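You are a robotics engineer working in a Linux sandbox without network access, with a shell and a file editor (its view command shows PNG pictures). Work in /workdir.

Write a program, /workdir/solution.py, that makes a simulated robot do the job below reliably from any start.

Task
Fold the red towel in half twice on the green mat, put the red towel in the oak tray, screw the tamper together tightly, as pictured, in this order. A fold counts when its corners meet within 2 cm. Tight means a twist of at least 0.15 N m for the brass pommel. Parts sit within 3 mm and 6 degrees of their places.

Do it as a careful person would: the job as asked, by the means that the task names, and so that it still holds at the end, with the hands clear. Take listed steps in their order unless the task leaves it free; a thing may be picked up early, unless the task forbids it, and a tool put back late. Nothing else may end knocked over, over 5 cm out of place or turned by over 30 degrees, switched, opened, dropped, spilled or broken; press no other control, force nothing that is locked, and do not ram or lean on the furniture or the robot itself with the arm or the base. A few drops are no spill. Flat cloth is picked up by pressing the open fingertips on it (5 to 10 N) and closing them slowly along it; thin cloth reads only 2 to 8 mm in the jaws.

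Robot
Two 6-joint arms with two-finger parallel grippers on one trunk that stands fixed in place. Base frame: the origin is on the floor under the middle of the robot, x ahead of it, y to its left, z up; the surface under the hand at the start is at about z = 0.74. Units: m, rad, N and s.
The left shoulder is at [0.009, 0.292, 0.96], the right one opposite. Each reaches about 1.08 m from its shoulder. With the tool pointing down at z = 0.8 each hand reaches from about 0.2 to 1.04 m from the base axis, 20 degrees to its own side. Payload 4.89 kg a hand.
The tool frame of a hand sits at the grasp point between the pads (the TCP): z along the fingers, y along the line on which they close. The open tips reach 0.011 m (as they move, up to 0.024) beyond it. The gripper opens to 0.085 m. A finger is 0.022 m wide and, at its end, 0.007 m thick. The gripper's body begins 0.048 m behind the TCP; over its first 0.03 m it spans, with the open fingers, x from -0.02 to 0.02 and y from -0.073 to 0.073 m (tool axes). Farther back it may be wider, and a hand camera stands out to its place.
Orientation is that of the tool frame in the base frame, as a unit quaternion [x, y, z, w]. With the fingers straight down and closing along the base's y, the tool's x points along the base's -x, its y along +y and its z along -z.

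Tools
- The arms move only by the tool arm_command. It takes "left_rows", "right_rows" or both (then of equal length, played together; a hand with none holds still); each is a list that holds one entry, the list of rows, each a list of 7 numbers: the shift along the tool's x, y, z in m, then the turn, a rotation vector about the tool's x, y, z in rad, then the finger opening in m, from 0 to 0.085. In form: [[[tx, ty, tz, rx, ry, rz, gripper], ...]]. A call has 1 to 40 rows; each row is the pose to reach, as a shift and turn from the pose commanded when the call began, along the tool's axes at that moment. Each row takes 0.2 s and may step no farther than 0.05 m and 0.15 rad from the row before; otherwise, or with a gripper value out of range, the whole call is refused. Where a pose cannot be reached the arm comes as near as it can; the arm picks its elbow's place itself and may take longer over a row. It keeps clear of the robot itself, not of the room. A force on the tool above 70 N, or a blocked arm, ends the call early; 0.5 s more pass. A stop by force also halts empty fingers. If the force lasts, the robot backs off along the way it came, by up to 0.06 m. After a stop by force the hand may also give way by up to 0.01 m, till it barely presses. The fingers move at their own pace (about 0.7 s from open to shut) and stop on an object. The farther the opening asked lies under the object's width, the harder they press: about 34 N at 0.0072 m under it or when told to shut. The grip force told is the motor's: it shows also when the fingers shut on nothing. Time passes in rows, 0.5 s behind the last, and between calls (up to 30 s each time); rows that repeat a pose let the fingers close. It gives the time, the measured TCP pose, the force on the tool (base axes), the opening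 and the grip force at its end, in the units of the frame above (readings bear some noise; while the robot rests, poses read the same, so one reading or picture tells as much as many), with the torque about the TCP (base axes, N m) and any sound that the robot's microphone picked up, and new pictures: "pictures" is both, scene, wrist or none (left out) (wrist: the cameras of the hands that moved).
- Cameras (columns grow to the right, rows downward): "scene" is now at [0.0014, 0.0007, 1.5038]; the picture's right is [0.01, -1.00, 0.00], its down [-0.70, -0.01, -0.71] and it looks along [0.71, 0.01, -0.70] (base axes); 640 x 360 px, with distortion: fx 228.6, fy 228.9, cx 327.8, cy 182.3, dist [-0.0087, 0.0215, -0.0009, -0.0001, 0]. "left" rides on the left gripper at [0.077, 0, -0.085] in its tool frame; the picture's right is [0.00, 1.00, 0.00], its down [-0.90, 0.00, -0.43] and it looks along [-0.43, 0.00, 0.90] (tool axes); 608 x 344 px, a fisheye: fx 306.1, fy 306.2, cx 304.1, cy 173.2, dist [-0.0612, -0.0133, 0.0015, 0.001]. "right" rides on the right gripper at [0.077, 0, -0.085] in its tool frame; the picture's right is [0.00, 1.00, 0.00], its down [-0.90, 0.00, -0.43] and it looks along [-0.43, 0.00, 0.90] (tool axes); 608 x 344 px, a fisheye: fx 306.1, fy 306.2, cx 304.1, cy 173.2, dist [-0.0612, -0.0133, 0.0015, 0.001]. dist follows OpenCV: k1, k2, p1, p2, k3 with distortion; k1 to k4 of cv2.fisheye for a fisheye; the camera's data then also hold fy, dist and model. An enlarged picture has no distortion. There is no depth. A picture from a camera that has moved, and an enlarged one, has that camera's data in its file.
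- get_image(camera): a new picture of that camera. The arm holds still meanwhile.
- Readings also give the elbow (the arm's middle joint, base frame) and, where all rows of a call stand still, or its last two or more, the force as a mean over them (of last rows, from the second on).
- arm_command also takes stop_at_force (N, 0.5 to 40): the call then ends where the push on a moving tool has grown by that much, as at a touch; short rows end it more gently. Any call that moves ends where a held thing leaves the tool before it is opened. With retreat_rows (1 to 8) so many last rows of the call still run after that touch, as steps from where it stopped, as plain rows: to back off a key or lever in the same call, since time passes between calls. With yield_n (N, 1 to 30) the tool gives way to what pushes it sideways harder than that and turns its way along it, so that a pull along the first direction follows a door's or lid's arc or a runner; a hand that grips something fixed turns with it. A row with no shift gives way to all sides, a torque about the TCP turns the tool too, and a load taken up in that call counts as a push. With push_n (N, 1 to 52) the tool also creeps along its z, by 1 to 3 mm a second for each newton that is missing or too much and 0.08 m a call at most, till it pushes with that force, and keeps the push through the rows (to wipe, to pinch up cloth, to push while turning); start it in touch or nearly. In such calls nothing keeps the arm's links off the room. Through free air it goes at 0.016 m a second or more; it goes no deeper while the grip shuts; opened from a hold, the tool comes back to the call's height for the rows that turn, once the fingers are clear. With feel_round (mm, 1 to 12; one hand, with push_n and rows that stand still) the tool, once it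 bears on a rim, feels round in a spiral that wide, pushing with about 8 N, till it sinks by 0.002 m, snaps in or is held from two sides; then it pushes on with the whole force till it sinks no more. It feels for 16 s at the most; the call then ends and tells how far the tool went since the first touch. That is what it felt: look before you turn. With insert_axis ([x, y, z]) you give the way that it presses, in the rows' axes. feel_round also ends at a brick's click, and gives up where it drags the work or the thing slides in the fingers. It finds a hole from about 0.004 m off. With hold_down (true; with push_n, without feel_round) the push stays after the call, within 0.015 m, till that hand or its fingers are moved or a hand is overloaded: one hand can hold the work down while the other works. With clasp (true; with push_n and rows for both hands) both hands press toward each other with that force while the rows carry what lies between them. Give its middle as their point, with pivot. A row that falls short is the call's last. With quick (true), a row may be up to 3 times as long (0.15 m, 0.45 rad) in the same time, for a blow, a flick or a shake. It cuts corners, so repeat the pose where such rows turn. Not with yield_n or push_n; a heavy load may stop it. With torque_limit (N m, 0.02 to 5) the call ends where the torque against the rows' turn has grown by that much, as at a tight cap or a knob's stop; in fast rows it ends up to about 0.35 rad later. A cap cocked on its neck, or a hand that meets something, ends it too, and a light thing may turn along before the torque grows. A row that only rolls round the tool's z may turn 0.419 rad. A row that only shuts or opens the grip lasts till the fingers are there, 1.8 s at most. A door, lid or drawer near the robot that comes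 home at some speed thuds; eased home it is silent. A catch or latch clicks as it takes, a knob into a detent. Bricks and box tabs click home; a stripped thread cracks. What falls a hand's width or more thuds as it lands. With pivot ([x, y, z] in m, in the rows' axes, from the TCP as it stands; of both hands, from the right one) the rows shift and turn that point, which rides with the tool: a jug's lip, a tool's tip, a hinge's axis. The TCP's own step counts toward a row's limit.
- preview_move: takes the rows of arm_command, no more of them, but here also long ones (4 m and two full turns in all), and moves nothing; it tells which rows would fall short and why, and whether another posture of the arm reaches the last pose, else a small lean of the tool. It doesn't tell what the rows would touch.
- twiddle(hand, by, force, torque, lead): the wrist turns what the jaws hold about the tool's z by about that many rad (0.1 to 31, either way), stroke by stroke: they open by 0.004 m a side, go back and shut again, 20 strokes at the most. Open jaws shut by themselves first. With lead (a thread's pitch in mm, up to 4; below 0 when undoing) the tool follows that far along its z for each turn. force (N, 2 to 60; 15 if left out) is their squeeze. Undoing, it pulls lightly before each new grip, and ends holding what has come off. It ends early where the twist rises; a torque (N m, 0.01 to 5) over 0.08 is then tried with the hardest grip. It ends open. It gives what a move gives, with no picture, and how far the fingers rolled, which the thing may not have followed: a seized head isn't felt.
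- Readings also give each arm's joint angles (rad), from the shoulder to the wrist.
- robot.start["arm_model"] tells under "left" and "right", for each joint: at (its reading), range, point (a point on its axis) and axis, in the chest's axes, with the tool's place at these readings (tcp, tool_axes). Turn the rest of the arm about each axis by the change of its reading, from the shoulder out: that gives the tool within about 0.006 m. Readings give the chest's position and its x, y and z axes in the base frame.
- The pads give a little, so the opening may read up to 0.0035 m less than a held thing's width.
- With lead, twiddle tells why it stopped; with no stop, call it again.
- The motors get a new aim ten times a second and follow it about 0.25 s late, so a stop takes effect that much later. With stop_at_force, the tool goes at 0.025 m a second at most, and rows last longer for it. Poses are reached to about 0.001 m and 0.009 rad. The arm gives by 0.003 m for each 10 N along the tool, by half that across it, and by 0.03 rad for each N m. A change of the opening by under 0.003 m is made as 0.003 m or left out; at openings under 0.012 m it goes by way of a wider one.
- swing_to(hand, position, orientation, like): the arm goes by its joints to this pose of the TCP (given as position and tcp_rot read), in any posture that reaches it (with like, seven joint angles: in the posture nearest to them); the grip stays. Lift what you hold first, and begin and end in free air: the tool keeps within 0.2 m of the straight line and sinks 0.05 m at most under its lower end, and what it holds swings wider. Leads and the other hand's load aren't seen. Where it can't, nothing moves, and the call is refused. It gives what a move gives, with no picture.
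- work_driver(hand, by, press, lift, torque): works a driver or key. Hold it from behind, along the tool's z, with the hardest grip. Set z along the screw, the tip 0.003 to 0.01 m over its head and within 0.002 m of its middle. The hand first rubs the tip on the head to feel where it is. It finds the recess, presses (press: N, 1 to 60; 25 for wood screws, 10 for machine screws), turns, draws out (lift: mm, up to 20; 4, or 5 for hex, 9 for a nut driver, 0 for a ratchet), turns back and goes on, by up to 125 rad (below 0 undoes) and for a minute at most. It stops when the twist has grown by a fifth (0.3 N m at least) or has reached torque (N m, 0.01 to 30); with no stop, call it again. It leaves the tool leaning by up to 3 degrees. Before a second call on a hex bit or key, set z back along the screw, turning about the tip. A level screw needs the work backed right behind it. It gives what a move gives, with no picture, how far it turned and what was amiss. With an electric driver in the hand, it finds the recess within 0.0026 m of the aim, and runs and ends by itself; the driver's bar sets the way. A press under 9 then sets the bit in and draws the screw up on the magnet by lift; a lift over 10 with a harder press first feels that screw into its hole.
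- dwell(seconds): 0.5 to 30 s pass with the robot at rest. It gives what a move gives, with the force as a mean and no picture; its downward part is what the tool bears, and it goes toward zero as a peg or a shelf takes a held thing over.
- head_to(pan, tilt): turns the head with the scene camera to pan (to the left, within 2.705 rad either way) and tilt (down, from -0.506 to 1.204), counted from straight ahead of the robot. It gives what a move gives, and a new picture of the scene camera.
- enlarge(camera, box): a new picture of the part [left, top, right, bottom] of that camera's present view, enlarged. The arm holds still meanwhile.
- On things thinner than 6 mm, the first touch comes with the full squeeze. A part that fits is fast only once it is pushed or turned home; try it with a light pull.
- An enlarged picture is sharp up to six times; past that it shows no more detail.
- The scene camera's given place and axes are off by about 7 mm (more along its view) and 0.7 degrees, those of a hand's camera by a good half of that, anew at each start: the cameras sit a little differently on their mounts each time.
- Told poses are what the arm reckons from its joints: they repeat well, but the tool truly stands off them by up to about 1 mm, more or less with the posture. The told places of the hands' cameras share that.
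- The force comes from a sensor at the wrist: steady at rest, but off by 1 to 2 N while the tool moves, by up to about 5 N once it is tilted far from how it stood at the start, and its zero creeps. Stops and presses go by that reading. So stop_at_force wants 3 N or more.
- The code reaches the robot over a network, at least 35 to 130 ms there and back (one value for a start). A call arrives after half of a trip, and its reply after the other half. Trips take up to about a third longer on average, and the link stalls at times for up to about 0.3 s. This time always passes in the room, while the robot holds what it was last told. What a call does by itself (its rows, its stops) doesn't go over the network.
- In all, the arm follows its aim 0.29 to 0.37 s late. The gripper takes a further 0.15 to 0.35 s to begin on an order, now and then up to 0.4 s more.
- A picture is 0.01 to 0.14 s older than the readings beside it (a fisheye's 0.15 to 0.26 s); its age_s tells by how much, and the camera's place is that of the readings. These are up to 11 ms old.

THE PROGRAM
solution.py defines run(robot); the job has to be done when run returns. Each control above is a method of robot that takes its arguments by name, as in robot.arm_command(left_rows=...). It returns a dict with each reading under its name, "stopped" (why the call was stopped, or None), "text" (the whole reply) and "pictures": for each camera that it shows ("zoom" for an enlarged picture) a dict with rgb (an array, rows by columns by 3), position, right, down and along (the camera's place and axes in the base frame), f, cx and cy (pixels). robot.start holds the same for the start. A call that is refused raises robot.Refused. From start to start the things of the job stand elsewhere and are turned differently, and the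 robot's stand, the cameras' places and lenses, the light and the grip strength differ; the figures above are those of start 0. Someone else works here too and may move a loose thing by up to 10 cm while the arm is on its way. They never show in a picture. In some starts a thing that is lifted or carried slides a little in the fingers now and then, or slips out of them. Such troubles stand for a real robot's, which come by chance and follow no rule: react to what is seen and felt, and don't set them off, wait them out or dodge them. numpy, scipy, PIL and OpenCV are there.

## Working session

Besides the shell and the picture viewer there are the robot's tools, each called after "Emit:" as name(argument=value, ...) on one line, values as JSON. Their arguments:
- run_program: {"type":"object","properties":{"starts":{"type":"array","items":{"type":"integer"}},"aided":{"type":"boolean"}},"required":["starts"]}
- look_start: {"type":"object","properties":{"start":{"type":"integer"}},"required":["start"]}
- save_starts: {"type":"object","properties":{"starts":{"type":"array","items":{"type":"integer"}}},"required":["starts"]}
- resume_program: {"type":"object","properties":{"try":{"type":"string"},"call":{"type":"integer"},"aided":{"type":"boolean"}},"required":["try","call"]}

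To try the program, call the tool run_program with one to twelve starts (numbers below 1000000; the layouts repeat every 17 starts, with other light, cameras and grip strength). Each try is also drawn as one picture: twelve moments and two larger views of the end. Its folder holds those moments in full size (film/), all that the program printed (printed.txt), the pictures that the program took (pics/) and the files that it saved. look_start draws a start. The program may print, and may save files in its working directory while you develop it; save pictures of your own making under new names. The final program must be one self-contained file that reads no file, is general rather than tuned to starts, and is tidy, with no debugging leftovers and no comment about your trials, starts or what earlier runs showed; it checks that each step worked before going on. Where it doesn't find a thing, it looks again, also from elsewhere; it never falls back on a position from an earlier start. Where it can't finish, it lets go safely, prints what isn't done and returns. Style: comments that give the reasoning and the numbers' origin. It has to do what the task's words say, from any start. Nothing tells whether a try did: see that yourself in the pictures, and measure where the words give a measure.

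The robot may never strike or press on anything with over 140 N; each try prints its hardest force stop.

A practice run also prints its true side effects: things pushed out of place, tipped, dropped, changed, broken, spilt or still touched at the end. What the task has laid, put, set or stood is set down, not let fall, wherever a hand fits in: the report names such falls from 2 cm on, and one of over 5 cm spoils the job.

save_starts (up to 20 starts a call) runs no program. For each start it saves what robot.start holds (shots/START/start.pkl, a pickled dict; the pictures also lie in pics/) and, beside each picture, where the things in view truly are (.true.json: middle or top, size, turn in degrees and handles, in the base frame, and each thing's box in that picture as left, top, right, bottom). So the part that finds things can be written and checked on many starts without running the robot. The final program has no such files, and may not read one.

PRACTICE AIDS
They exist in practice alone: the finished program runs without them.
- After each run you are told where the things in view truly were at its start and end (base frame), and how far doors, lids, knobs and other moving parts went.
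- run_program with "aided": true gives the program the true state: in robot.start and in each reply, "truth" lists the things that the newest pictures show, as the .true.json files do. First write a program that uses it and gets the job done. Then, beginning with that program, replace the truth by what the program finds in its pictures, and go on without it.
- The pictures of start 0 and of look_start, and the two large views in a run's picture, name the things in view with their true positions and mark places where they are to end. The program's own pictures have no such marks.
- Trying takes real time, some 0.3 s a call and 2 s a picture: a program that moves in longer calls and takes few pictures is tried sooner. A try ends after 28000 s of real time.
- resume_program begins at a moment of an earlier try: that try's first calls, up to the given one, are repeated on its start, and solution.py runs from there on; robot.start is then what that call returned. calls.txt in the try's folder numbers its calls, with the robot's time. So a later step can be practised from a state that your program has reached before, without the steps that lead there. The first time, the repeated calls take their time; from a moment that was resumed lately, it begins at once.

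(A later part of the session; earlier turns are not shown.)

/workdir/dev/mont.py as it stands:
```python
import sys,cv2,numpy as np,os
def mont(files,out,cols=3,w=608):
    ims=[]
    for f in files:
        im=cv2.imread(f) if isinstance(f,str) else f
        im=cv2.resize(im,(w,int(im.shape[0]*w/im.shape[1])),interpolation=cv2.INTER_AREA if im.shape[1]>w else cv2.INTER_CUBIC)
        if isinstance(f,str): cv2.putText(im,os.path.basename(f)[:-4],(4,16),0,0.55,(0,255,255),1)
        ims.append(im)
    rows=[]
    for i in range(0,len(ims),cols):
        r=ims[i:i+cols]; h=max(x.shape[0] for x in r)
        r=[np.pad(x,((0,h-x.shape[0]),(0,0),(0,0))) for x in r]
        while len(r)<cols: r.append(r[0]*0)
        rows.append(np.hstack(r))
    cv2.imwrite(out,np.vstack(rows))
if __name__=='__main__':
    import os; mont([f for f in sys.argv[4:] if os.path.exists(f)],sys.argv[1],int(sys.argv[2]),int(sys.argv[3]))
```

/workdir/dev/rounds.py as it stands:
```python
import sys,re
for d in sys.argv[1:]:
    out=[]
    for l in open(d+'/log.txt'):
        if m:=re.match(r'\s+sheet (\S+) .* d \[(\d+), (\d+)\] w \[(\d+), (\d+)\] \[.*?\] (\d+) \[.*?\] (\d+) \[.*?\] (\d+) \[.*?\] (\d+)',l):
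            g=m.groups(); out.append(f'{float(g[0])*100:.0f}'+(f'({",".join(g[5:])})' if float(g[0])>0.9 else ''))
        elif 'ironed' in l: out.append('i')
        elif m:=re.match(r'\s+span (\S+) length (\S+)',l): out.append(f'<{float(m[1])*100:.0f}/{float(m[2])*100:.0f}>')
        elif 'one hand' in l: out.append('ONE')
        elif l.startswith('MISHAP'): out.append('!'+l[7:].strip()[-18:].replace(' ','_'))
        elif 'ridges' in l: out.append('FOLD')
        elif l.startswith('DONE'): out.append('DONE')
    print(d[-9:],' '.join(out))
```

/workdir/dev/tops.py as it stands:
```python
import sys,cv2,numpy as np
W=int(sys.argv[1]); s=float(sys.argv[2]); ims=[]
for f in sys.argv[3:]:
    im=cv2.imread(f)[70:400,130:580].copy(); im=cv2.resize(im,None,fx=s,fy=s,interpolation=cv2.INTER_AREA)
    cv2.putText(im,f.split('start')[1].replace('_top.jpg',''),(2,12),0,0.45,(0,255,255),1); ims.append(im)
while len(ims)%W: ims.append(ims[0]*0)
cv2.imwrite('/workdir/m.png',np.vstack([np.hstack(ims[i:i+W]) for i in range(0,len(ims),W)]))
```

```bash
cd /workdir; python3 dev/rounds.py runs/065_start*; grep -H "HARDSTOP\|STOPPED" runs/065*/log.txt | sed -E 's/\[\[.*\]\] //; s#runs/##; s#/log.txt##' | cut -c1-260; grep -H " END" runs/065*/log.txt | cut -c1-200
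```

```text
5_start12 23 <27/21> 66 <28/24> 83 <19/32> 83 ONE 30 <22/14> 33 <36/16> 64 <30/22> 99(9,4,0,8) i 82 ONE 46 <17/26> 79 <22/24> 76 !out_of_the_fingers ONE 48 <25/16> 50 <24/14> 51 <26/23> 83 <24/27> 76 <24/23> 62 <20/32> 81 <21/30> 87 <20/32> 70 <41/15> 54 <31/17> 41 <31/8> 32 <35/13> 37 <31/18> 45 <28/13> 35 <40/14> 54 <29/22> 89 <33/20> 88 <33/22> 101(4,10,10,6) i 102(4,10,9,6) FOLD 54 !irst_fold_is_askew 53 <21/17> 56 <18/18> 54 <39/15> 44 <38/15> 56 <33/21> 48 <32/18> 52 <32/17> 58 <32/18> 72 <32/23> 99(0,5,18,3) i 101(0,5,9,3) FOLD 51 i 25 25 !t_go_over_the_stud DONE
5_start14 22 <30/12> 48 <29/17> 56 <32/20> 91(2,5,9,3) <30/20> 87 <32/20> 98(5,9,12,5) i 99(6,8,4,5) FOLD 51 i 25 25 DONE
5_start15 25 <26/19> 58 <20/32> 82 <43/15> 52 <29/20> 84 <33/20> 98(13,4,7,8) i 100(13,4,6,1) i 99(17,4,5,2) <33/21> 98(11,3,4,10) i 99(11,4,7,1) i 97(23,1,4,3) <31/20> 93(9,4,2,11) <19/32> 82 <15/32> 77 <22/18> 63 <20/31> 84 <23/21> 75 <24/22> 85 <30/22> 99(5,2,5,5) i 74 ONE 31 <23/24> 73 <28/21> 82 !out_of_the_fingers ONE 29 <31/14> 40 <33/22> 72 <32/17> 73 <26/22> 94(2,1,4,2) <32/20> 81 <20/32> 72 <23/23> 88 <31/20> 98(3,5,6,6) i 99(3,5,5,3) FOLD 50 i 26 23 DONE
5_start21 30 <37/14> 57 <25/22> 83 !_carried_the_towel ONE 59 <23/33> 72 <41/17> 54 <31/21> 47 <32/21> 48 <32/19> 58 <34/19> 85 <32/23> 101(2,6,7,10) i 102(2,6,3,16) i 101(1,5,3,11) <20/35> 70 <19/34> 77 <22/36> 72 <20/35> 75 <26/22> 76 <23/25> 79 <28/26> 89 <20/29> 76 !_carried_the_towel ONE !ould_not_get_there !ould_not_get_there !ould_not_get_there !ould_not_get_there !ould_not_get_there !ould_not_get_there !ould_not_get_there !ould_not_get_there !ould_not_get_there !ould_not_get_there
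5_start22 26 <29/20> 61 <24/25> 68 <27/22> 83 !_carried_the_towel ONE 52 <23/27> 74 <28/22> 94(0,2,18,3) <32/23> 100(1,15,6,4) i 100(1,15,1,4) i 100(1,5,1,4) FOLD 51 i 25 26 DONE
5_start24 25 <30/16> 53 <20/32> 82 <22/20> 87 <32/21> 89 <30/20> 99(0,4,15,7) i 99(1,3,17,6) i 98(6,4,10,5) FOLD 51 i 25 25 !out_of_the_fingers !out_of_the_fingers !de_the_blue_collar !out_of_the_fingers !out_of_the_fingers !out_of_the_fingers DONE
5_start26 29 <36/19> 55 <20/33> 65 <21/35> 69 <21/36> 71 <32/23> 79 <23/24> 84 <30/25> 90(13,0,5,5) <31/27> 99(13,4,6,15) i 99(12,4,4,15) i 100(14,3,3,16) i 100(8,4,2,16) <31/23> 96(2,14,6,6) i 99(2,13,16,6) i 98(4,15,7,5) i 98(5,11,7,5) FOLD 50 i 25 26 DONE
5_start27 24 !out_of_the_fingers ONE 35 <35/17> 57 <31/19> 41 <39/8> 43 <22/35> 45 <30/25> 66 <26/22> 69 <28/24> 88 <20/26> 74 <18/31> 73 <35/17> 48 <28/25> 85 <21/26> 74 <21/36> 71 <21/36> 67 <20/35> 77 <21/35> 68 <20/33> 80 <19/34> 82 <22/33> 74 !_carried_the_towel ONE 45 <20/30> 81 <20/32> 75 <23/28> 63 <14/35> 69 <20/35> 73 <20/36> 67 <21/34> 80 <22/34> 74 <20/34> 81 !_carried_the_towel ONE 38 <20/22> 62 <21/26> 82 <21/26> 78 <17/34> 67 <21/35> 72 <20/34> 71 !_carried_the_towel ONE 35 <22/25> 77 !g_beside_the_towel 76 !g_beside_the_towel 76 <32/21> 58 <32/21> 42 <34/11> 40 <30/25> 86 <32/24> 99(12,3,6,1) i 98(11,3,6,3) i 98(7,3,1,0) FOLD 51 i 26 26 !out_of_the_fingers !out_of_the_fingers !out_of_the_fingers DONE
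065_start12:HARDSTOP 1799.8 stopped in row 4 (right hand): it sank and bears again, or is held from two sides; the commanded pose is now the measured one
065_start12:HARDSTOP 1984.7 stopped in row 4 (right hand): it sank and bears again, or is held from two sides; the commanded pose is now the measured one
065_start15:HARDSTOP 321.0 stopped in row 11 (left hand): the arm was blocked (hand on the other arm); the commanded pose is now the measured one
065_start15:HARDSTOP 873.3 stopped in row 8 (right hand): the arm was blocked (hand on the other arm); the commanded pose is now the measured one
065_start21:HARDSTOP 93.7 stopped in row 11 (right hand): the arm was blocked (forearm on the other arm); the commanded pose is now the measured one
065_start21:HARDSTOP 94.3 stopped in row 1 (left hand): the arm was blocked (arm near the other arm); the commanded pose is now the measured one
065_start21:HARDSTOP 95.3 stopped in row 2 (left hand): the arm was blocked (arm near the other arm); the commanded pose is now the measured one
065_start21:[95s] STOPPED 0.78 [227,193,234,287,310,355] w 2.4 1.6 STOP stopped in row 2 (left hand): the arm was blocked (arm near the other arm); the commanded pose is no
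065_start21:HARDSTOP 96.3 stopped in row 3 (left hand): the arm was blocked (arm near the other arm); the commanded pose is now the measured one
065_start21:HARDSTOP 677.3 stopped in row 10 (left hand): the arm was blocked (forearm on the other arm); the commanded pose is now the measured one
065_start21:HARDSTOP 679.2 stopped in row 1 (left hand): the arm was blocked (arm near the other arm); the commanded pose is now the measured one
065_start21:[679s] STOPPED 0.69 [209,182,212,250,321,280] w 4.1 1.9 STOP stopped in row 1 (left hand): the arm was blocked (arm near the other arm); the commanded pose is no
065_start21:HARDSTOP 680.3 stopped in row 3 (left hand): the arm was blocked (arm near the other arm); the commanded pose is now the measured one
065_start21:HARDSTOP 682.7 stopped in row 1 (left hand): the arm was blocked (arm near the other arm); the commanded pose is now the measured one
065_start21:HARDSTOP 687.8 stopped in row 1 (left hand): the arm was blocked (arm near the other arm); the commanded pose is now the measured one
065_start21:HARDSTOP 691.9 stopped in row 1 (left hand): the arm was blocked (arm near the other arm); the commanded pose is now the measured one
065_start21:HARDSTOP 694.0 stopped in row 1 (left hand): the arm was blocked (arm near the other arm); the commanded pose is now the measured one
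065_start21:HARDSTOP 695.9 stopped in row 1 (left hand): the arm was blocked (arm near the other arm); the commanded pose is now the measured one
065_start21:HARDSTOP 698.2 stopped in row 1 (left hand): the arm was blocked (arm near the other arm); the commanded pose is now the measured one
065_start21:HARDSTOP 700.0 stopped in row 1 (left hand): the arm was blocked (arm near the other arm); the commanded pose is now the measured one
065_start21:HARDSTOP 702.1 stopped in row 1 (left hand): the arm was blocked (arm near the other arm); the commanded pose is now the measured one
065_start21:HARDSTOP 703.9 stopped in row 1 (left hand): the arm was blocked (arm near the other arm); the commanded pose is now the measured one
065_start21:HARDSTOP 706.0 stopped in row 1 (left hand): the arm was blocked (arm near the other arm); the commanded pose is now the measured one
065_start21:HARDSTOP 707.8 stopped in row 1 (left hand): the arm was blocked (arm near the other arm); the commanded pose is now the measured one
065_start21:HARDSTOP 709.9 stopped in row 1 (left hand): the arm was blocked (arm near the other arm); the commanded pose is now the measured one
065_start21:HARDSTOP 711.9 stopped in row 1 (left hand): the arm was blocked (arm near the other arm); the commanded pose is now the measured one
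065_start21:HARDSTOP 714.0 stopped in row 1 (left hand): the arm was blocked (arm near the other arm); the commanded pose is now the measured one
065_start21:HARDSTOP 715.8 stopped in row 1 (left hand): the arm was blocked (arm near the other arm); the commanded pose is now the measured one
065_start21:HARDSTOP 717.8 stopped in row 1 (left hand): the arm was blocked (arm near the other arm); the commanded pose is now the measured one
065_start21:HARDSTOP 719.6 stopped in row 1 (left hand): the arm was blocked (arm near the other arm); the commanded pose is now the measured one
065_start21:HARDSTOP 721.7 stopped in row 1 (left hand): the arm was blocked (arm near the other arm); the commanded pose is now the measured one
065_start21:HARDSTOP 723.5 stopped in row 1 (left hand): the arm was blocked (arm near the other arm); the commanded pose is now the measured one
065_start21:HARDSTOP 725.6 stopped in row 1 (left hand): the arm was blocked (arm near the other arm); the commanded pose is now the measured one
065_start22:HARDSTOP 126.3 stopped in row 11 (right hand): the arm was blocked (forearm on the other arm); the commanded pose is now the measured one
065_start22:HARDSTOP 128.3 stopped in row 2 (left hand): the arm was blocked (arm near the other arm); the commanded pose is now the measured one
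065_start22:[128s] STOPPED 0.82 [209,232,275,227,341,325] w 2.4 2.4 STOP stopped in row 2 (left hand): the arm was blocked (arm near the other arm); the commanded pose is no
065_start27:HARDSTOP 301.4 stopped in row 11 (right hand): the arm was blocked (forearm on the other arm); the commanded pose is now the measured one
065_start27:HARDSTOP 435.5 stopped in row 9 (right hand): the arm was blocked (hand on the other arm); the commanded pose is now the measured one
065_start27:HARDSTOP 436.1 stopped in row 1 (left hand): the arm was blocked (arm near the other arm); the commanded pose is now the measured one
065_start27:HARDSTOP 716.6 stopped in row 11 (left hand): the arm was blocked (forearm on the other arm); the commanded pose is now the measured one
065_start27:HARDSTOP 718.5 stopped in row 1 (left hand): the arm was blocked (arm near the other arm); the commanded pose is now the measured one
065_start27:[718s] STOPPED 0.72 [232,210,244,199,334,289] w 2.7 1.5 STOP stopped in row 1 (left hand): the arm was blocked (arm near the other arm); the commanded pose is no
065_start27:HARDSTOP 719.6 stopped in row 3 (left hand): the arm was blocked (forearm on the other arm); the commanded pose is now the measured one
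065_start27:HARDSTOP 720.6 stopped in row 2 (left hand): the arm was blocked (arm near the other arm); the commanded pose is now the measured one
065_start27:HARDSTOP 1064.8 stopped in row 11 (left hand): the arm was blocked (forearm on the other arm); the commanded pose is now the measured one
065_start27:HARDSTOP 1067.3 stopped in row 1 (left hand): the arm was blocked (arm near the other arm); the commanded pose is now the measured one
065_start27:[1067s] STOPPED 0.79 [210,206,245,272,344,317] w 2.5 2.0 STOP stopped in row 1 (left hand): the arm was blocked (arm near the other arm); the commanded pose is no
065_start27:HARDSTOP 1068.6 stopped in row 4 (left hand): the arm was blocked (arm near the other arm); the commanded pose is now the measured one
065_start27:HARDSTOP 1167.0 stopped in row 11 (left hand): the arm was blocked (forearm on the other arm); the commanded pose is now the measured one
065_start27:HARDSTOP 1312.2 stopped in row 11 (left hand): the arm was blocked (forearm on the other arm); the commanded pose is now the measured one
065_start27:HARDSTOP 1314.2 stopped in row 2 (left hand): the arm was blocked (arm near the other arm); the commanded pose is now the measured one
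065_start27:[1314s] STOPPED 0.68 [210,205,213,236,317,293] w 2.0 2.0 STOP stopped in row 2 (left hand): the arm was blocked (arm near the other arm); the commanded pose is no
065_start27:HARDSTOP 1315.5 stopped in row 4 (left hand): the arm was blocked (arm near the other arm); the commanded pose is now the measured one
065_start27:HARDSTOP 1316.8 stopped in row 2 (left hand): the arm was blocked (arm near the other arm); the commanded pose is now the measured one
065_start27:HARDSTOP 1374.4 stopped in row 1 (left hand): the arm was blocked (arm near the other arm); the commanded pose is now the measured one
065_start27:HARDSTOP 1388.2 stopped in row 13 (right hand): the arm was blocked (forearm on the other arm); the commanded pose is now the measured one
065_start27:HARDSTOP 1390.8 stopped in row 2 (left hand): the arm was blocked (arm near the other arm); the commanded pose is now the measured one
runs/065_start12/log.txt:[1570s] END [[634,370,767],[648,357,777],[635,367,748],[639,362,754]] 0.25 [16,33,22,9,19,25] w 85.3 40.3 
runs/065_start14/log.txt:[336s] END [[638,403,759],[650,377,753],[628,403,753],[631,404,760]] 0.26 [7,34,29,8,12,34] w 85.2 40.0 
runs/065_start15/log.txt:[1109s] END [[640,394,747],[641,389,749],[650,403,752],[651,393,755]] 0.25 [14,17,5,10,14,12] w 84.8 39.6 
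runs/065_start22/log.txt:[420s] END [[667,408,747],[666,406,756],[664,403,756],[665,394,764]] 0.26 [22,4,9,12,11,14] w 85.3 40.5 
runs/065_start24/log.txt:[347s] END [[618,395,766],[618,385,765],[614,395,751],[616,387,750]] 0.27 [18,18,10,8,16,15] w 85.2 40.8 
runs/065_start26/log.txt:[556s] END [[704,392,767],[715,378,766],[692,397,749],[701,397,757]] 0.27 [12,34,18,12,22,25] w 85.3 39.9 
runs/065_start27/log.txt:[1730s] END [[731,368,756],[732,377,762],[727,368,751],[737,381,747]] 0.26 [17,15,11,17,6,16] w 85.3 39.5 
```

```bash
cd /workdir; python3 dev/tops.py 8 0.44 $(ls runs/065_start26/d*_top.jpg | head -16) $(ls runs/065_start21/d*_top.jpg | sed -n '1,3p;17,29p')  $(ls runs/065_start15/d*_top.jpg | sed -n '1,24p'); grep -B7 "HARDSTOP.*row \(8\|9\|1.\)" runs/065_start{15,21,22,27}/log.txt | grep "pair\|HARD" | cut -c1-200
```

```text
runs/065_start15/log.txt-  pair [0.619, -0.12] [0.844, -0.156] 1.5 0.635 hem 1.0 cost 0.739 [-1.08, 0.66]
runs/065_start15/log.txt:HARDSTOP 321.0 stopped in row 11 (left hand): the arm was blocked (hand on the other arm); the commanded pose is now the measured one
runs/065_start15/log.txt-  pair [0.842, 0.181] [0.628, 0.144] 0.0 1.5 hem 1.0 cost 0.264 [-1.23, 0.97]
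runs/065_start15/log.txt:HARDSTOP 873.3 stopped in row 8 (right hand): the arm was blocked (hand on the other arm); the commanded pose is now the measured one
runs/065_start21/log.txt-  pair [0.666, -0.18] [0.904, -0.168] 0.5 1.0 hem 1.0 cost 0.797 [-0.82, 1.05]
runs/065_start21/log.txt:HARDSTOP 93.7 stopped in row 11 (right hand): the arm was blocked (forearm on the other arm); the commanded pose is now the measured one
runs/065_start21/log.txt:HARDSTOP 94.3 stopped in row 1 (left hand): the arm was blocked (arm near the other arm); the commanded pose is now the measured one
runs/065_start21/log.txt-  pair [0.928, 0.068] [0.684, 0.143] 0.0 1.0 hem 0.936 cost 1.257 [-1.36, 0.43]
runs/065_start21/log.txt:HARDSTOP 677.3 stopped in row 10 (left hand): the arm was blocked (forearm on the other arm); the commanded pose is now the measured one
runs/065_start21/log.txt:HARDSTOP 679.2 stopped in row 1 (left hand): the arm was blocked (arm near the other arm); the commanded pose is now the measured one
runs/065_start21/log.txt-HARDSTOP 680.3 stopped in row 3 (left hand): the arm was blocked (arm near the other arm); the commanded pose is now the measured one
runs/065_start21/log.txt:HARDSTOP 682.7 stopped in row 1 (left hand): the arm was blocked (arm near the other arm); the commanded pose is now the measured one
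runs/065_start21/log.txt:HARDSTOP 687.8 stopped in row 1 (left hand): the arm was blocked (arm near the other arm); the commanded pose is now the measured one
runs/065_start21/log.txt:HARDSTOP 691.9 stopped in row 1 (left hand): the arm was blocked (arm near the other arm); the commanded pose is now the measured one
runs/065_start21/log.txt:HARDSTOP 694.0 stopped in row 1 (left hand): the arm was blocked (arm near the other arm); the commanded pose is now the measured one
runs/065_start21/log.txt:HARDSTOP 695.9 stopped in row 1 (left hand): the arm was blocked (arm near the other arm); the commanded pose is now the measured one
runs/065_start21/log.txt:HARDSTOP 698.2 stopped in row 1 (left hand): the arm was blocked (arm near the other arm); the commanded pose is now the measured one
runs/065_start21/log.txt:HARDSTOP 700.0 stopped in row 1 (left hand): the arm was blocked (arm near the other arm); the commanded pose is now the measured one
runs/065_start21/log.txt:HARDSTOP 702.1 stopped in row 1 (left hand): the arm was blocked (arm near the other arm); the commanded pose is now the measured one
runs/065_start21/log.txt:HARDSTOP 703.9 stopped in row 1 (left hand): the arm was blocked (arm near the other arm); the commanded pose is now the measured one
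runs/065_start21/log.txt:HARDSTOP 706.0 stopped in row 1 (left hand): the arm was blocked (arm near the other arm); the commanded pose is now the measured one
runs/065_start21/log.txt:HARDSTOP 707.8 stopped in row 1 (left hand): the arm was blocked (arm near the other arm); the commanded pose is now the measured one
runs/065_start21/log.txt:HARDSTOP 709.9 stopped in row 1 (left hand): the arm was blocked (arm near the other arm); the commanded pose is now the measured one
runs/065_start21/log.txt:HARDSTOP 711.9 stopped in row 1 (left hand): the arm was blocked (arm near the other arm); the commanded pose is now the measured one
runs/065_start21/log.txt:HARDSTOP 714.0 stopped in row 1 (left hand): the arm was blocked (arm near the other arm); the commanded pose is now the measured one
runs/065_start21/log.txt:HARDSTOP 715.8 stopped in row 1 (left hand): the arm was blocked (arm near the other arm); the commanded pose is now the measured one
runs/065_start21/log.txt:HARDSTOP 717.8 stopped in row 1 (left hand): the arm was blocked (arm near the other arm); the commanded pose is now the measured one
runs/065_start21/log.txt:HARDSTOP 719.6 stopped in row 1 (left hand): the arm was blocked (arm near the other arm); the commanded pose is now the measured one
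runs/065_start21/log.txt:HARDSTOP 721.7 stopped in row 1 (left hand): the arm was blocked (arm near the other arm); the commanded pose is now the measured one
runs/065_start21/log.txt:HARDSTOP 723.5 stopped in row 1 (left hand): the arm was blocked (arm near the other arm); the commanded pose is now the measured one
runs/065_start21/log.txt:HARDSTOP 725.6 stopped in row 1 (left hand): the arm was blocked (arm near the other arm); the commanded pose is now the measured one
runs/065_start22/log.txt-  pair [0.621, -0.141] [0.862, -0.127] 1.5 0.697 hem 0.95 cost 0.76 [-0.73, 1.1]
runs/065_start22/log.txt:HARDSTOP 126.3 stopped in row 11 (right hand): the arm was blocked (forearm on the other arm); the commanded pose is now the measured one
runs/065_start27/log.txt-  pair [0.723, -0.128] [0.97, -0.133] 1.5 1.0 hem 1.0 cost 1.07 [-0.77, 1.06]
runs/065_start27/log.txt:HARDSTOP 301.4 stopped in row 11 (right hand): the arm was blocked (forearm on the other arm); the commanded pose is now the measured one
runs/065_start27/log.txt-  pair [0.973, 0.16] [0.729, 0.141] 1.0 1.5 hem 0.938 cost 1.19 [-0.77, 0.79]
runs/065_start27/log.txt:HARDSTOP 435.5 stopped in row 9 (right hand): the arm was blocked (hand on the other arm); the commanded pose is now the measured one
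runs/065_start27/log.txt:HARDSTOP 436.1 stopped in row 1 (left hand): the arm was blocked (arm near the other arm); the commanded pose is now the measured one
runs/065_start27/log.txt-  pair [0.958, 0.15] [0.712, 0.193] 1.0 1.5 hem 0.977 cost 1.448 [-0.84, 0.72]
runs/065_start27/log.txt:HARDSTOP 716.6 stopped in row 11 (left hand): the arm was blocked (forearm on the other arm); the commanded pose is now the measured one
runs/065_start27/log.txt:HARDSTOP 718.5 stopped in row 1 (left hand): the arm was blocked (arm near the other arm); the commanded pose is now the measured one
runs/065_start27/log.txt-  pair [0.944, 0.153] [0.711, 0.178] 0.0 1.5 hem 1.0 cost 1.381 [-0.49, 0.62]
runs/065_start27/log.txt:HARDSTOP 1064.8 stopped in row 11 (left hand): the arm was blocked (forearm on the other arm); the commanded pose is now the measured one
runs/065_start27/log.txt:HARDSTOP 1067.3 stopped in row 1 (left hand): the arm was blocked (arm near the other arm); the commanded pose is now the measured one
runs/065_start27/log.txt-  pair [0.967, 0.123] [0.717, 0.16] 0.0 1.5 hem 0.881 cost 1.353 [-1.13, 0.84]
runs/065_start27/log.txt:HARDSTOP 1167.0 stopped in row 11 (left hand): the arm was blocked (forearm on the other arm); the commanded pose is now the measured one
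runs/065_start27/log.txt-  pair [0.946, 0.148] [0.713, 0.176] 0.36 1.5 hem 1.0 cost 1.279 [-0.74, 0.71]
runs/065_start27/log.txt:HARDSTOP 1312.2 stopped in row 11 (left hand): the arm was blocked (forearm on the other arm); the commanded pose is now the measured one
runs/065_start27/log.txt-  pair [0.746, -0.148] [0.975, -0.123] 1.5 0.787 hem 0.824 cost 1.344 [-0.87, 1.23]
runs/065_start27/log.txt:HARDSTOP 1374.4 stopped in row 1 (left hand): the arm was blocked (arm near the other arm); the commanded pose is now the measured one
runs/065_start27/log.txt-  pair [0.744, -0.148] [0.972, -0.124] 1.0 0.802 hem 0.84 cost 1.346 [-0.86, 1.22]
runs/065_start27/log.txt:HARDSTOP 1388.2 stopped in row 13 (right hand): the arm was blocked (forearm on the other arm); the commanded pose is now the measured one
```

View /workdir/m.png

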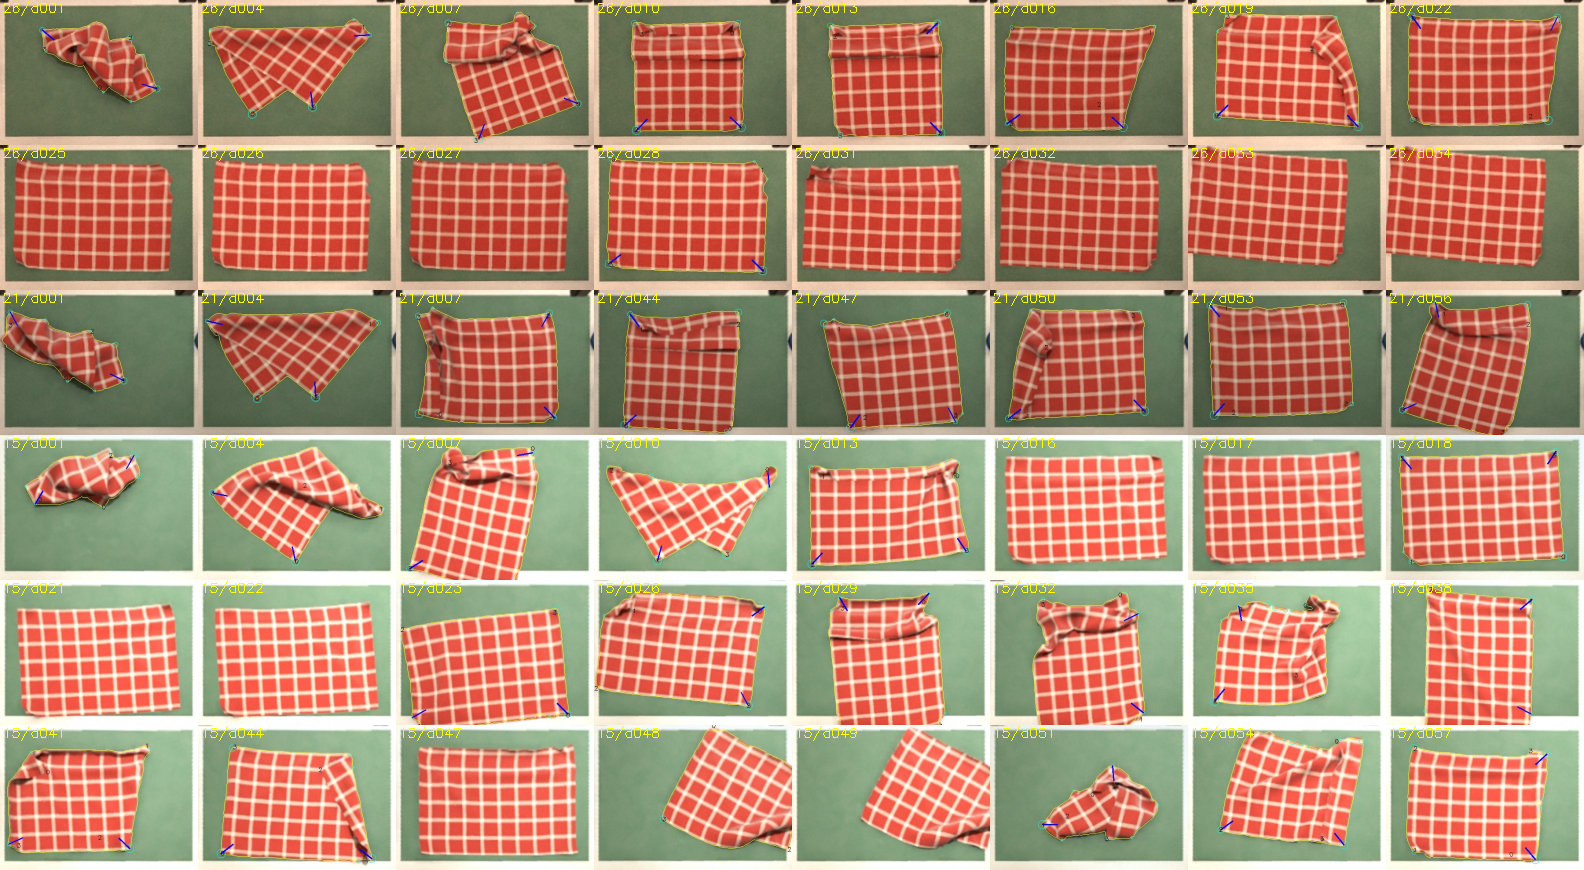

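```bash
cd /workdir; for s in 12 14 26; do echo == $s; L=runs/065_start$s/log.txt; n=$(grep -n "ridges" $L | tail -1 | cut -d: -f1); e=$(grep -n " END" $L | cut -d: -f1); sed -n "$((n-2)),${e}p" $L | grep -v "tray\b.*true\|free True\|pitch\|far -\|shut\|raised" | cut -c1-135; done
```

```text
== 12
[1411s] look [[626,164,747],[613,-189,743],[852,-195,743],[860,146,753]] 0.98 [235,239,353,341,424,416] w 85.3 40.3 
  sheet 1.011 box [251, 367] -0.06 d [249, 246] w [359, 359] [625, 165] 0 [609, -193] 5 [874, 159] 9 [855, -198] 3
  ridges [(-0.06, 0.0), (-0.06, 0.0)]
[1429s] pinched [[621,148,747],[615,-176,743],[856,-181,743],[855,134,752]] 0.92 [234,241,324,315,404,392] w 2.1 2.3 
[1435s] taut [[594,-146,800],[600,-140,801],[614,94,801],[594,80,809]] 0.08 [226,234,9,26,241,220] w 2.1 2.3 STOP stopped in row 3 (lef
[1440s] on mat [[625,-152,757],[627,-146,752],[626,95,747],[630,79,754]] 0.49 [231,241,8,18,247,225] w 2.1 2.3 
  lengths [0.162, 0.162]
[1448s] laid [[554,-157,745],[556,-146,741],[550,90,734],[554,75,749]] 0.48 [232,236,12,22,247,221] w 2.1 2.3 
[1454s] look [[554,-157,744],[556,-146,741],[550,90,734],[554,75,749]] 0.5 [232,236,12,22,247,221] w 84.8 40.3 
  sheet 0.509 box [183, 257] 0.03 d [176, 181] w [249, 255] [549, 90] 10 [553, -158] 2 [725, 96] 1 [735, -159] 3
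[1464s] clamped [[553,-151,762],[556,-148,760],[550,90,734],[554,75,749]] 0.49 [226,239,5,22,243,223] w 84.8 2.3 
[1478s] pinched [[553,-151,762],[555,-148,760],[553,89,737],[559,74,751]] 0.48 [225,238,4,21,241,222] w 0.0 2.3 STOP stopped in row 2 (
[1486s] pinched [[553,-151,762],[555,-148,760],[553,89,737],[559,74,751]] 0.47 [225,238,4,21,241,222] w 0.5 2.3 STOP stopped in row 2 (
[1494s] pinched [[554,-151,762],[556,-148,760],[553,89,737],[559,74,751]] 0.47 [225,238,4,21,241,222] w 6.5 2.3 
[1501s] over [[556,84,766],[559,87,766],[554,90,736],[559,80,738]] 0.25 [28,31,4,11,31,29] w 2.1 2.3 
[1503s] open [[557,85,767],[562,83,767],[553,90,737],[558,80,739]] 0.25 [28,32,5,11,31,28] w 22.1 22.4 
[1506s] free [[552,85,750],[558,84,752],[553,90,738],[558,80,741]] 0.25 [12,16,6,12,13,12] w 22.1 22.4 
    TEXT ['left hand out of reach, approached as far as the arm can: row 2 (row 2: joint 6 at its end (1 is at the shoulder); short by 
[1520s] ironed [[552,85,750],[558,83,752],[553,90,738],[558,80,740]] 0.25 [13,16,7,11,13,12] w 64.7 22.4 
[1524s] look [[552,85,750],[558,83,752],[553,90,738],[558,80,740]] 0.25 [13,16,7,11,13,12] w 84.8 40.3 
  sheet 0.254 box [185, 126] 0.0 d [173, 180] w [125, 127] [555, 90] 5 [549, -34] 4 [728, 90] 2 [729, -36] 2
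[1538s] clamped [[564,85,766],[582,65,764],[555,85,749],[566,82,749]] 0.25 [17,37,27,11,19,28] w 4.4 40.3 
[1548s] laid [[640,85,777],[655,66,767],[626,84,764],[635,82,760]] 0.22 [18,34,26,10,19,27] w 4.4 40.3 
[1550s] open [[635,90,772],[652,77,775],[626,86,759],[632,80,761]] 0.22 [15,32,22,9,16,25] w 25.2 40.3 
[1557s] over tray [[801,368,994],[817,345,987],[790,363,985],[794,361,981]] 0.09 [16,33,29,6,15,29] w 3.9 40.3 
[1562s] laid [[645,370,776],[662,348,774],[636,365,764],[642,362,761]] 0.24 [17,33,28,7,16,28] w 3.9 40.3 
[1564s] open [[644,370,778],[662,357,782],[634,364,762],[642,360,765]] 0.25 [17,35,23,9,20,26] w 25.2 40.3 
[1566s] free [[634,370,767],[648,357,777],[635,367,748],[639,362,754]] 0.25 [16,33,22,9,19,25] w 25.2 40.3 
[1570s] look [[634,370,767],[648,357,777],[635,367,748],[639,362,754]] 0.25 [16,33,22,9,19,25] w 85.3 40.3 
  sheet 0.252 box [183, 128] -0.08 d [174, 181] w [124, 124] [634, 375] 0 [623, 251] 3 [808, 361] 1 [804, 237] 6
[1570s] END [[634,370,767],[648,357,777],[635,367,748],[639,362,754]] 0.25 [16,33,22,9,19,25] w 85.3 40.3 
== 14
[199s] look [[612,190,743],[610,-155,743],[851,-164,744],[847,178,759]] 0.99 [236,241,345,342,427,409] w 84.8 40.4 
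  sheet 0.987 box [247, 361] -0.02 d [248, 239] w [360, 355] [610, 195] 6 [612, -164] 8 [858, 185] 4 [851, -169] 5
  ridges [(-0.02, 0.0), (-0.02, 0.0)]
[216s] pinched [[610,177,743],[609,-143,743],[848,-152,744],[848,165,759]] 0.92 [239,239,320,317,406,390] w 2.9 2.0 
[222s] taut [[606,-100,803],[597,-84,814],[610,145,801],[585,128,805]] 0.07 [229,230,21,30,245,213] w 2.9 2.0 STOP stopped in row 3 (ri
[226s] on mat [[631,-99,757],[643,-83,760],[625,143,745],[628,134,761]] 0.49 [233,227,20,19,242,218] w 2.9 2.3 
  lengths [0.162, 0.162]
[234s] laid [[561,-103,749],[570,-82,754],[550,140,738],[551,130,755]] 0.5 [233,223,23,20,243,213] w 2.9 2.3 
[240s] look [[561,-102,748],[570,-82,754],[550,140,737],[551,130,755]] 0.51 [232,224,23,21,242,213] w 85.2 40.4 
  sheet 0.51 box [182, 255] 0.03 d [181, 181] w [251, 253] [547, 142] 14 [556, -108] 10 [729, 147] 2 [738, -105] 9
[250s] clamped [[561,-95,757],[575,-73,749],[550,140,737],[551,130,755]] 0.5 [225,215,27,21,236,205] w 85.2 2.9 
[264s] pinched [[561,-94,757],[575,-73,749],[553,140,740],[558,128,758]] 0.47 [222,214,26,22,235,202] w 1.6 2.9 
   preview: left hand would fall short: row 27 (row 27: joint 6 at its end (1 is at the shoulder); short by 0.012 m and 0.035 rad; anot
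  free False
[270s] over [[565,131,762],[579,113,755],[552,139,739],[554,139,750]] 0.25 [18,41,24,11,28,36] w 1.6 2.9 
    TEXT ['left hand out of reach, approached as far as the arm can: row 29 (row 29: joint 6 at its end (1 is at the shoulder); short b
[272s] open [[569,133,769],[579,113,756],[551,139,739],[553,139,750]] 0.26 [26,42,26,11,35,37] w 21.6 22.0 
[274s] free [[561,134,754],[575,114,748],[551,139,740],[555,136,755]] 0.26 [6,36,25,16,18,31] w 21.6 22.0 
    TEXT ['left hand out of reach, approached as far as the arm can: row 1 (row 1: joint 6 at its end (1 is at the shoulder); short by 
[288s] ironed [[561,135,753],[575,113,746],[551,139,740],[555,136,755]] 0.26 [6,36,27,16,17,32] w 65.7 22.0 
[291s] look [[561,135,753],[575,113,746],[551,139,740],[555,136,755]] 0.26 [6,36,27,16,17,32] w 85.2 40.0 
  sheet 0.254 box [186, 127] -0.03 d [180, 178] w [122, 126] [552, 141] 8 [549, 19] 2 [732, 140] 4 [728, 13] 1
[305s] clamped [[560,135,760],[574,112,752],[553,137,755],[557,139,763]] 0.26 [6,33,28,9,9,34] w 4.0 40.0 
[315s] laid [[633,135,773],[642,112,760],[617,119,763],[630,139,777]] 0.25 [6,26,28,28,25,34] w 4.0 40.0 
[316s] open [[636,137,775],[646,113,764],[618,118,761],[634,139,778]] 0.24 [4,29,28,31,30,32] w 25.2 40.0 
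[324s] over tray [[802,383,997],[804,360,982],[786,381,991],[801,387,1000]] 0.09 [5,29,28,18,17,33] w 4.0 40.0 
[329s] laid [[647,400,778],[653,376,765],[638,401,773],[645,404,780]] 0.25 [5,30,28,10,10,33] w 4.0 40.0 
[330s] open [[652,400,781],[657,376,769],[634,400,772],[650,403,783]] 0.25 [4,33,27,20,20,31] w 25.2 40.0 
[333s] free [[638,403,759],[650,377,753],[628,403,753],[631,404,760]] 0.26 [7,34,29,8,12,34] w 25.2 40.0 
[336s] look [[638,403,759],[650,377,753],[628,403,753],[631,404,760]] 0.26 [7,34,29,8,12,34] w 85.2 40.0 
  sheet 0.249 box [185, 123] -0.09 d [185, 178] w [122, 122] [627, 409] 7 [619, 286] 2 [812, 391] 10 [796, 270] 1
[336s] END [[638,403,759],[650,377,753],[628,403,753],[631,404,760]] 0.26 [7,34,29,8,12,34] w 85.2 40.0 
== 26
[405s] look [[660,235,741],[638,-113,746],[870,-131,745],[895,206,749]] 0.99 [237,233,349,338,422,410] w 85.3 39.9 
  sheet 0.985 box [249, 358] -0.08 d [239, 247] w [357, 352] [659, 233] 5 [626, -122] 11 [897, 213] 7 [873, -138] 5
  ridges [(-0.08, 0.0), (-0.08, 0.0)]
[423s] pinched [[654,217,743],[640,-101,748],[872,-120,745],[891,191,749]] 0.91 [238,233,318,312,401,385] w 2.3 2.3 
[429s] taut [[611,-96,802],[609,-88,805],[621,141,807],[593,135,809]] 0.07 [232,229,9,29,237,224] w 2.3 2.3 STOP stopped in row 4 (left
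[434s] on mat [[623,-100,755],[630,-90,752],[625,145,746],[631,138,751]] 0.48 [238,235,13,10,245,228] w 2.3 2.3 
  lengths [0.164, 0.164]
[441s] laid [[557,-104,733],[559,-93,736],[550,141,735],[555,133,745]] 0.47 [237,234,12,14,245,226] w 2.3 2.3 
[447s] look [[557,-104,733],[559,-93,736],[550,141,736],[556,134,746]] 0.5 [238,234,12,14,245,227] w 84.8 40.3 
  sheet 0.496 box [179, 254] 0.03 d [177, 180] w [248, 252] [549, 143] 10 [553, -105] 8 [726, 148] 1 [734, -103] 3
[457s] clamped [[557,-100,757],[565,-82,753],[550,141,736],[555,133,745]] 0.5 [233,224,20,13,242,215] w 84.8 2.7 
[470s] pinched [[557,-100,757],[565,-82,753],[555,140,739],[562,131,748]] 0.48 [231,223,20,15,241,213] w 2.1 2.7 
   preview: left hand would fall short: row 27 (row 27: joint 6 at its end (1 is at the shoulder); short by 0.018 m and 0.052 rad; anot
  free False
[477s] over [[558,139,764],[569,128,759],[557,143,740],[565,136,742]] 0.25 [23,27,16,11,24,19] w 2.1 2.7 
    TEXT ['left hand out of reach, approached as far as the arm can: row 29 (row 29: joint 6 at its end (1 is at the shoulder); short b
[478s] open [[563,139,773],[576,123,769],[556,142,740],[564,135,743]] 0.26 [30,40,21,11,34,31] w 22.1 22.1 
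    TEXT ['left hand out of reach, approached as far as the arm can: row 3 (row 3: joint 6 at its end (1 is at the shoulder); short by 
[480s] free [[558,138,766],[567,124,761],[555,142,739],[563,136,744]] 0.26 [23,31,17,11,27,21] w 22.1 22.1 
    TEXT ['left hand out of reach, approached as far as the arm can: row 1 (row 1: joint 6 at its end (1 is at the shoulder); short by 
[494s] ironed [[559,138,766],[568,124,760],[555,142,739],[563,136,744]] 0.26 [22,31,18,11,28,21] w 65.5 22.1 
[498s] look [[559,138,766],[568,124,760],[555,142,739],[563,136,744]] 0.26 [22,31,18,11,28,21] w 85.3 39.9 
  sheet 0.252 box [182, 127] -0.03 d [178, 173] w [126, 124] [553, 145] 7 [551, 19] 3 [732, 140] 2 [725, 15] 1
[511s] clamped [[569,135,768],[580,112,760],[555,141,751],[572,141,758]] 0.25 [12,39,27,18,23,30] w 3.6 39.9 
[518s] drawn out [[554,137,761],[562,122,757],[548,144,741],[557,142,749]] 0.27 [13,31,17,12,22,22] w 24.8 39.9 
[526s] clamped [[573,132,768],[579,117,759],[553,141,752],[571,137,763]] 0.26 [7,36,18,21,27,22] w 4.0 39.9 
[535s] laid [[646,138,771],[652,118,763],[628,142,767],[644,140,768]] 0.25 [4,34,22,16,19,24] w 4.0 39.9 
[536s] open [[649,138,776],[654,122,771],[626,142,764],[637,142,767]] 0.25 [16,35,17,11,26,27] w 25.2 39.9 
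[544s] over tray [[874,407,991],[885,389,978],[857,409,988],[872,409,988]] 0.06 [4,36,25,15,17,26] w 4.0 39.9 
[549s] laid [[719,395,776],[731,376,768],[703,396,769],[717,397,772]] 0.25 [5,34,24,14,17,26] w 4.0 39.9 
[551s] open [[723,395,780],[733,380,775],[702,396,769],[713,397,771]] 0.26 [14,35,19,11,24,27] w 25.2 39.9 
[553s] free [[704,392,767],[715,378,766],[692,397,749],[701,397,757]] 0.27 [12,34,18,12,22,25] w 25.2 39.9 
[556s] look [[704,392,767],[715,378,766],[692,397,749],[701,397,757]] 0.27 [12,34,18,12,22,25] w 85.3 39.9 
  sheet 0.258 box [194, 124] 0.11 d [194, 180] w [122, 120] [689, 395] 7 [710, 275] 2 [882, 417] 3 [889, 296] 2
[556s] END [[704,392,767],[715,378,766],[692,397,749],[701,397,757]] 0.27 [12,34,18,12,22,25] w 85.3 39.9 
```

```bash
cd /workdir; F=""; for s in 12 14 26; do F="$F $(ls runs/065_start$s/d*_w.jpg | tail -2)"; done; python3 dev/mont.py m.png 3 480 $F
```

```text
(no output)
```

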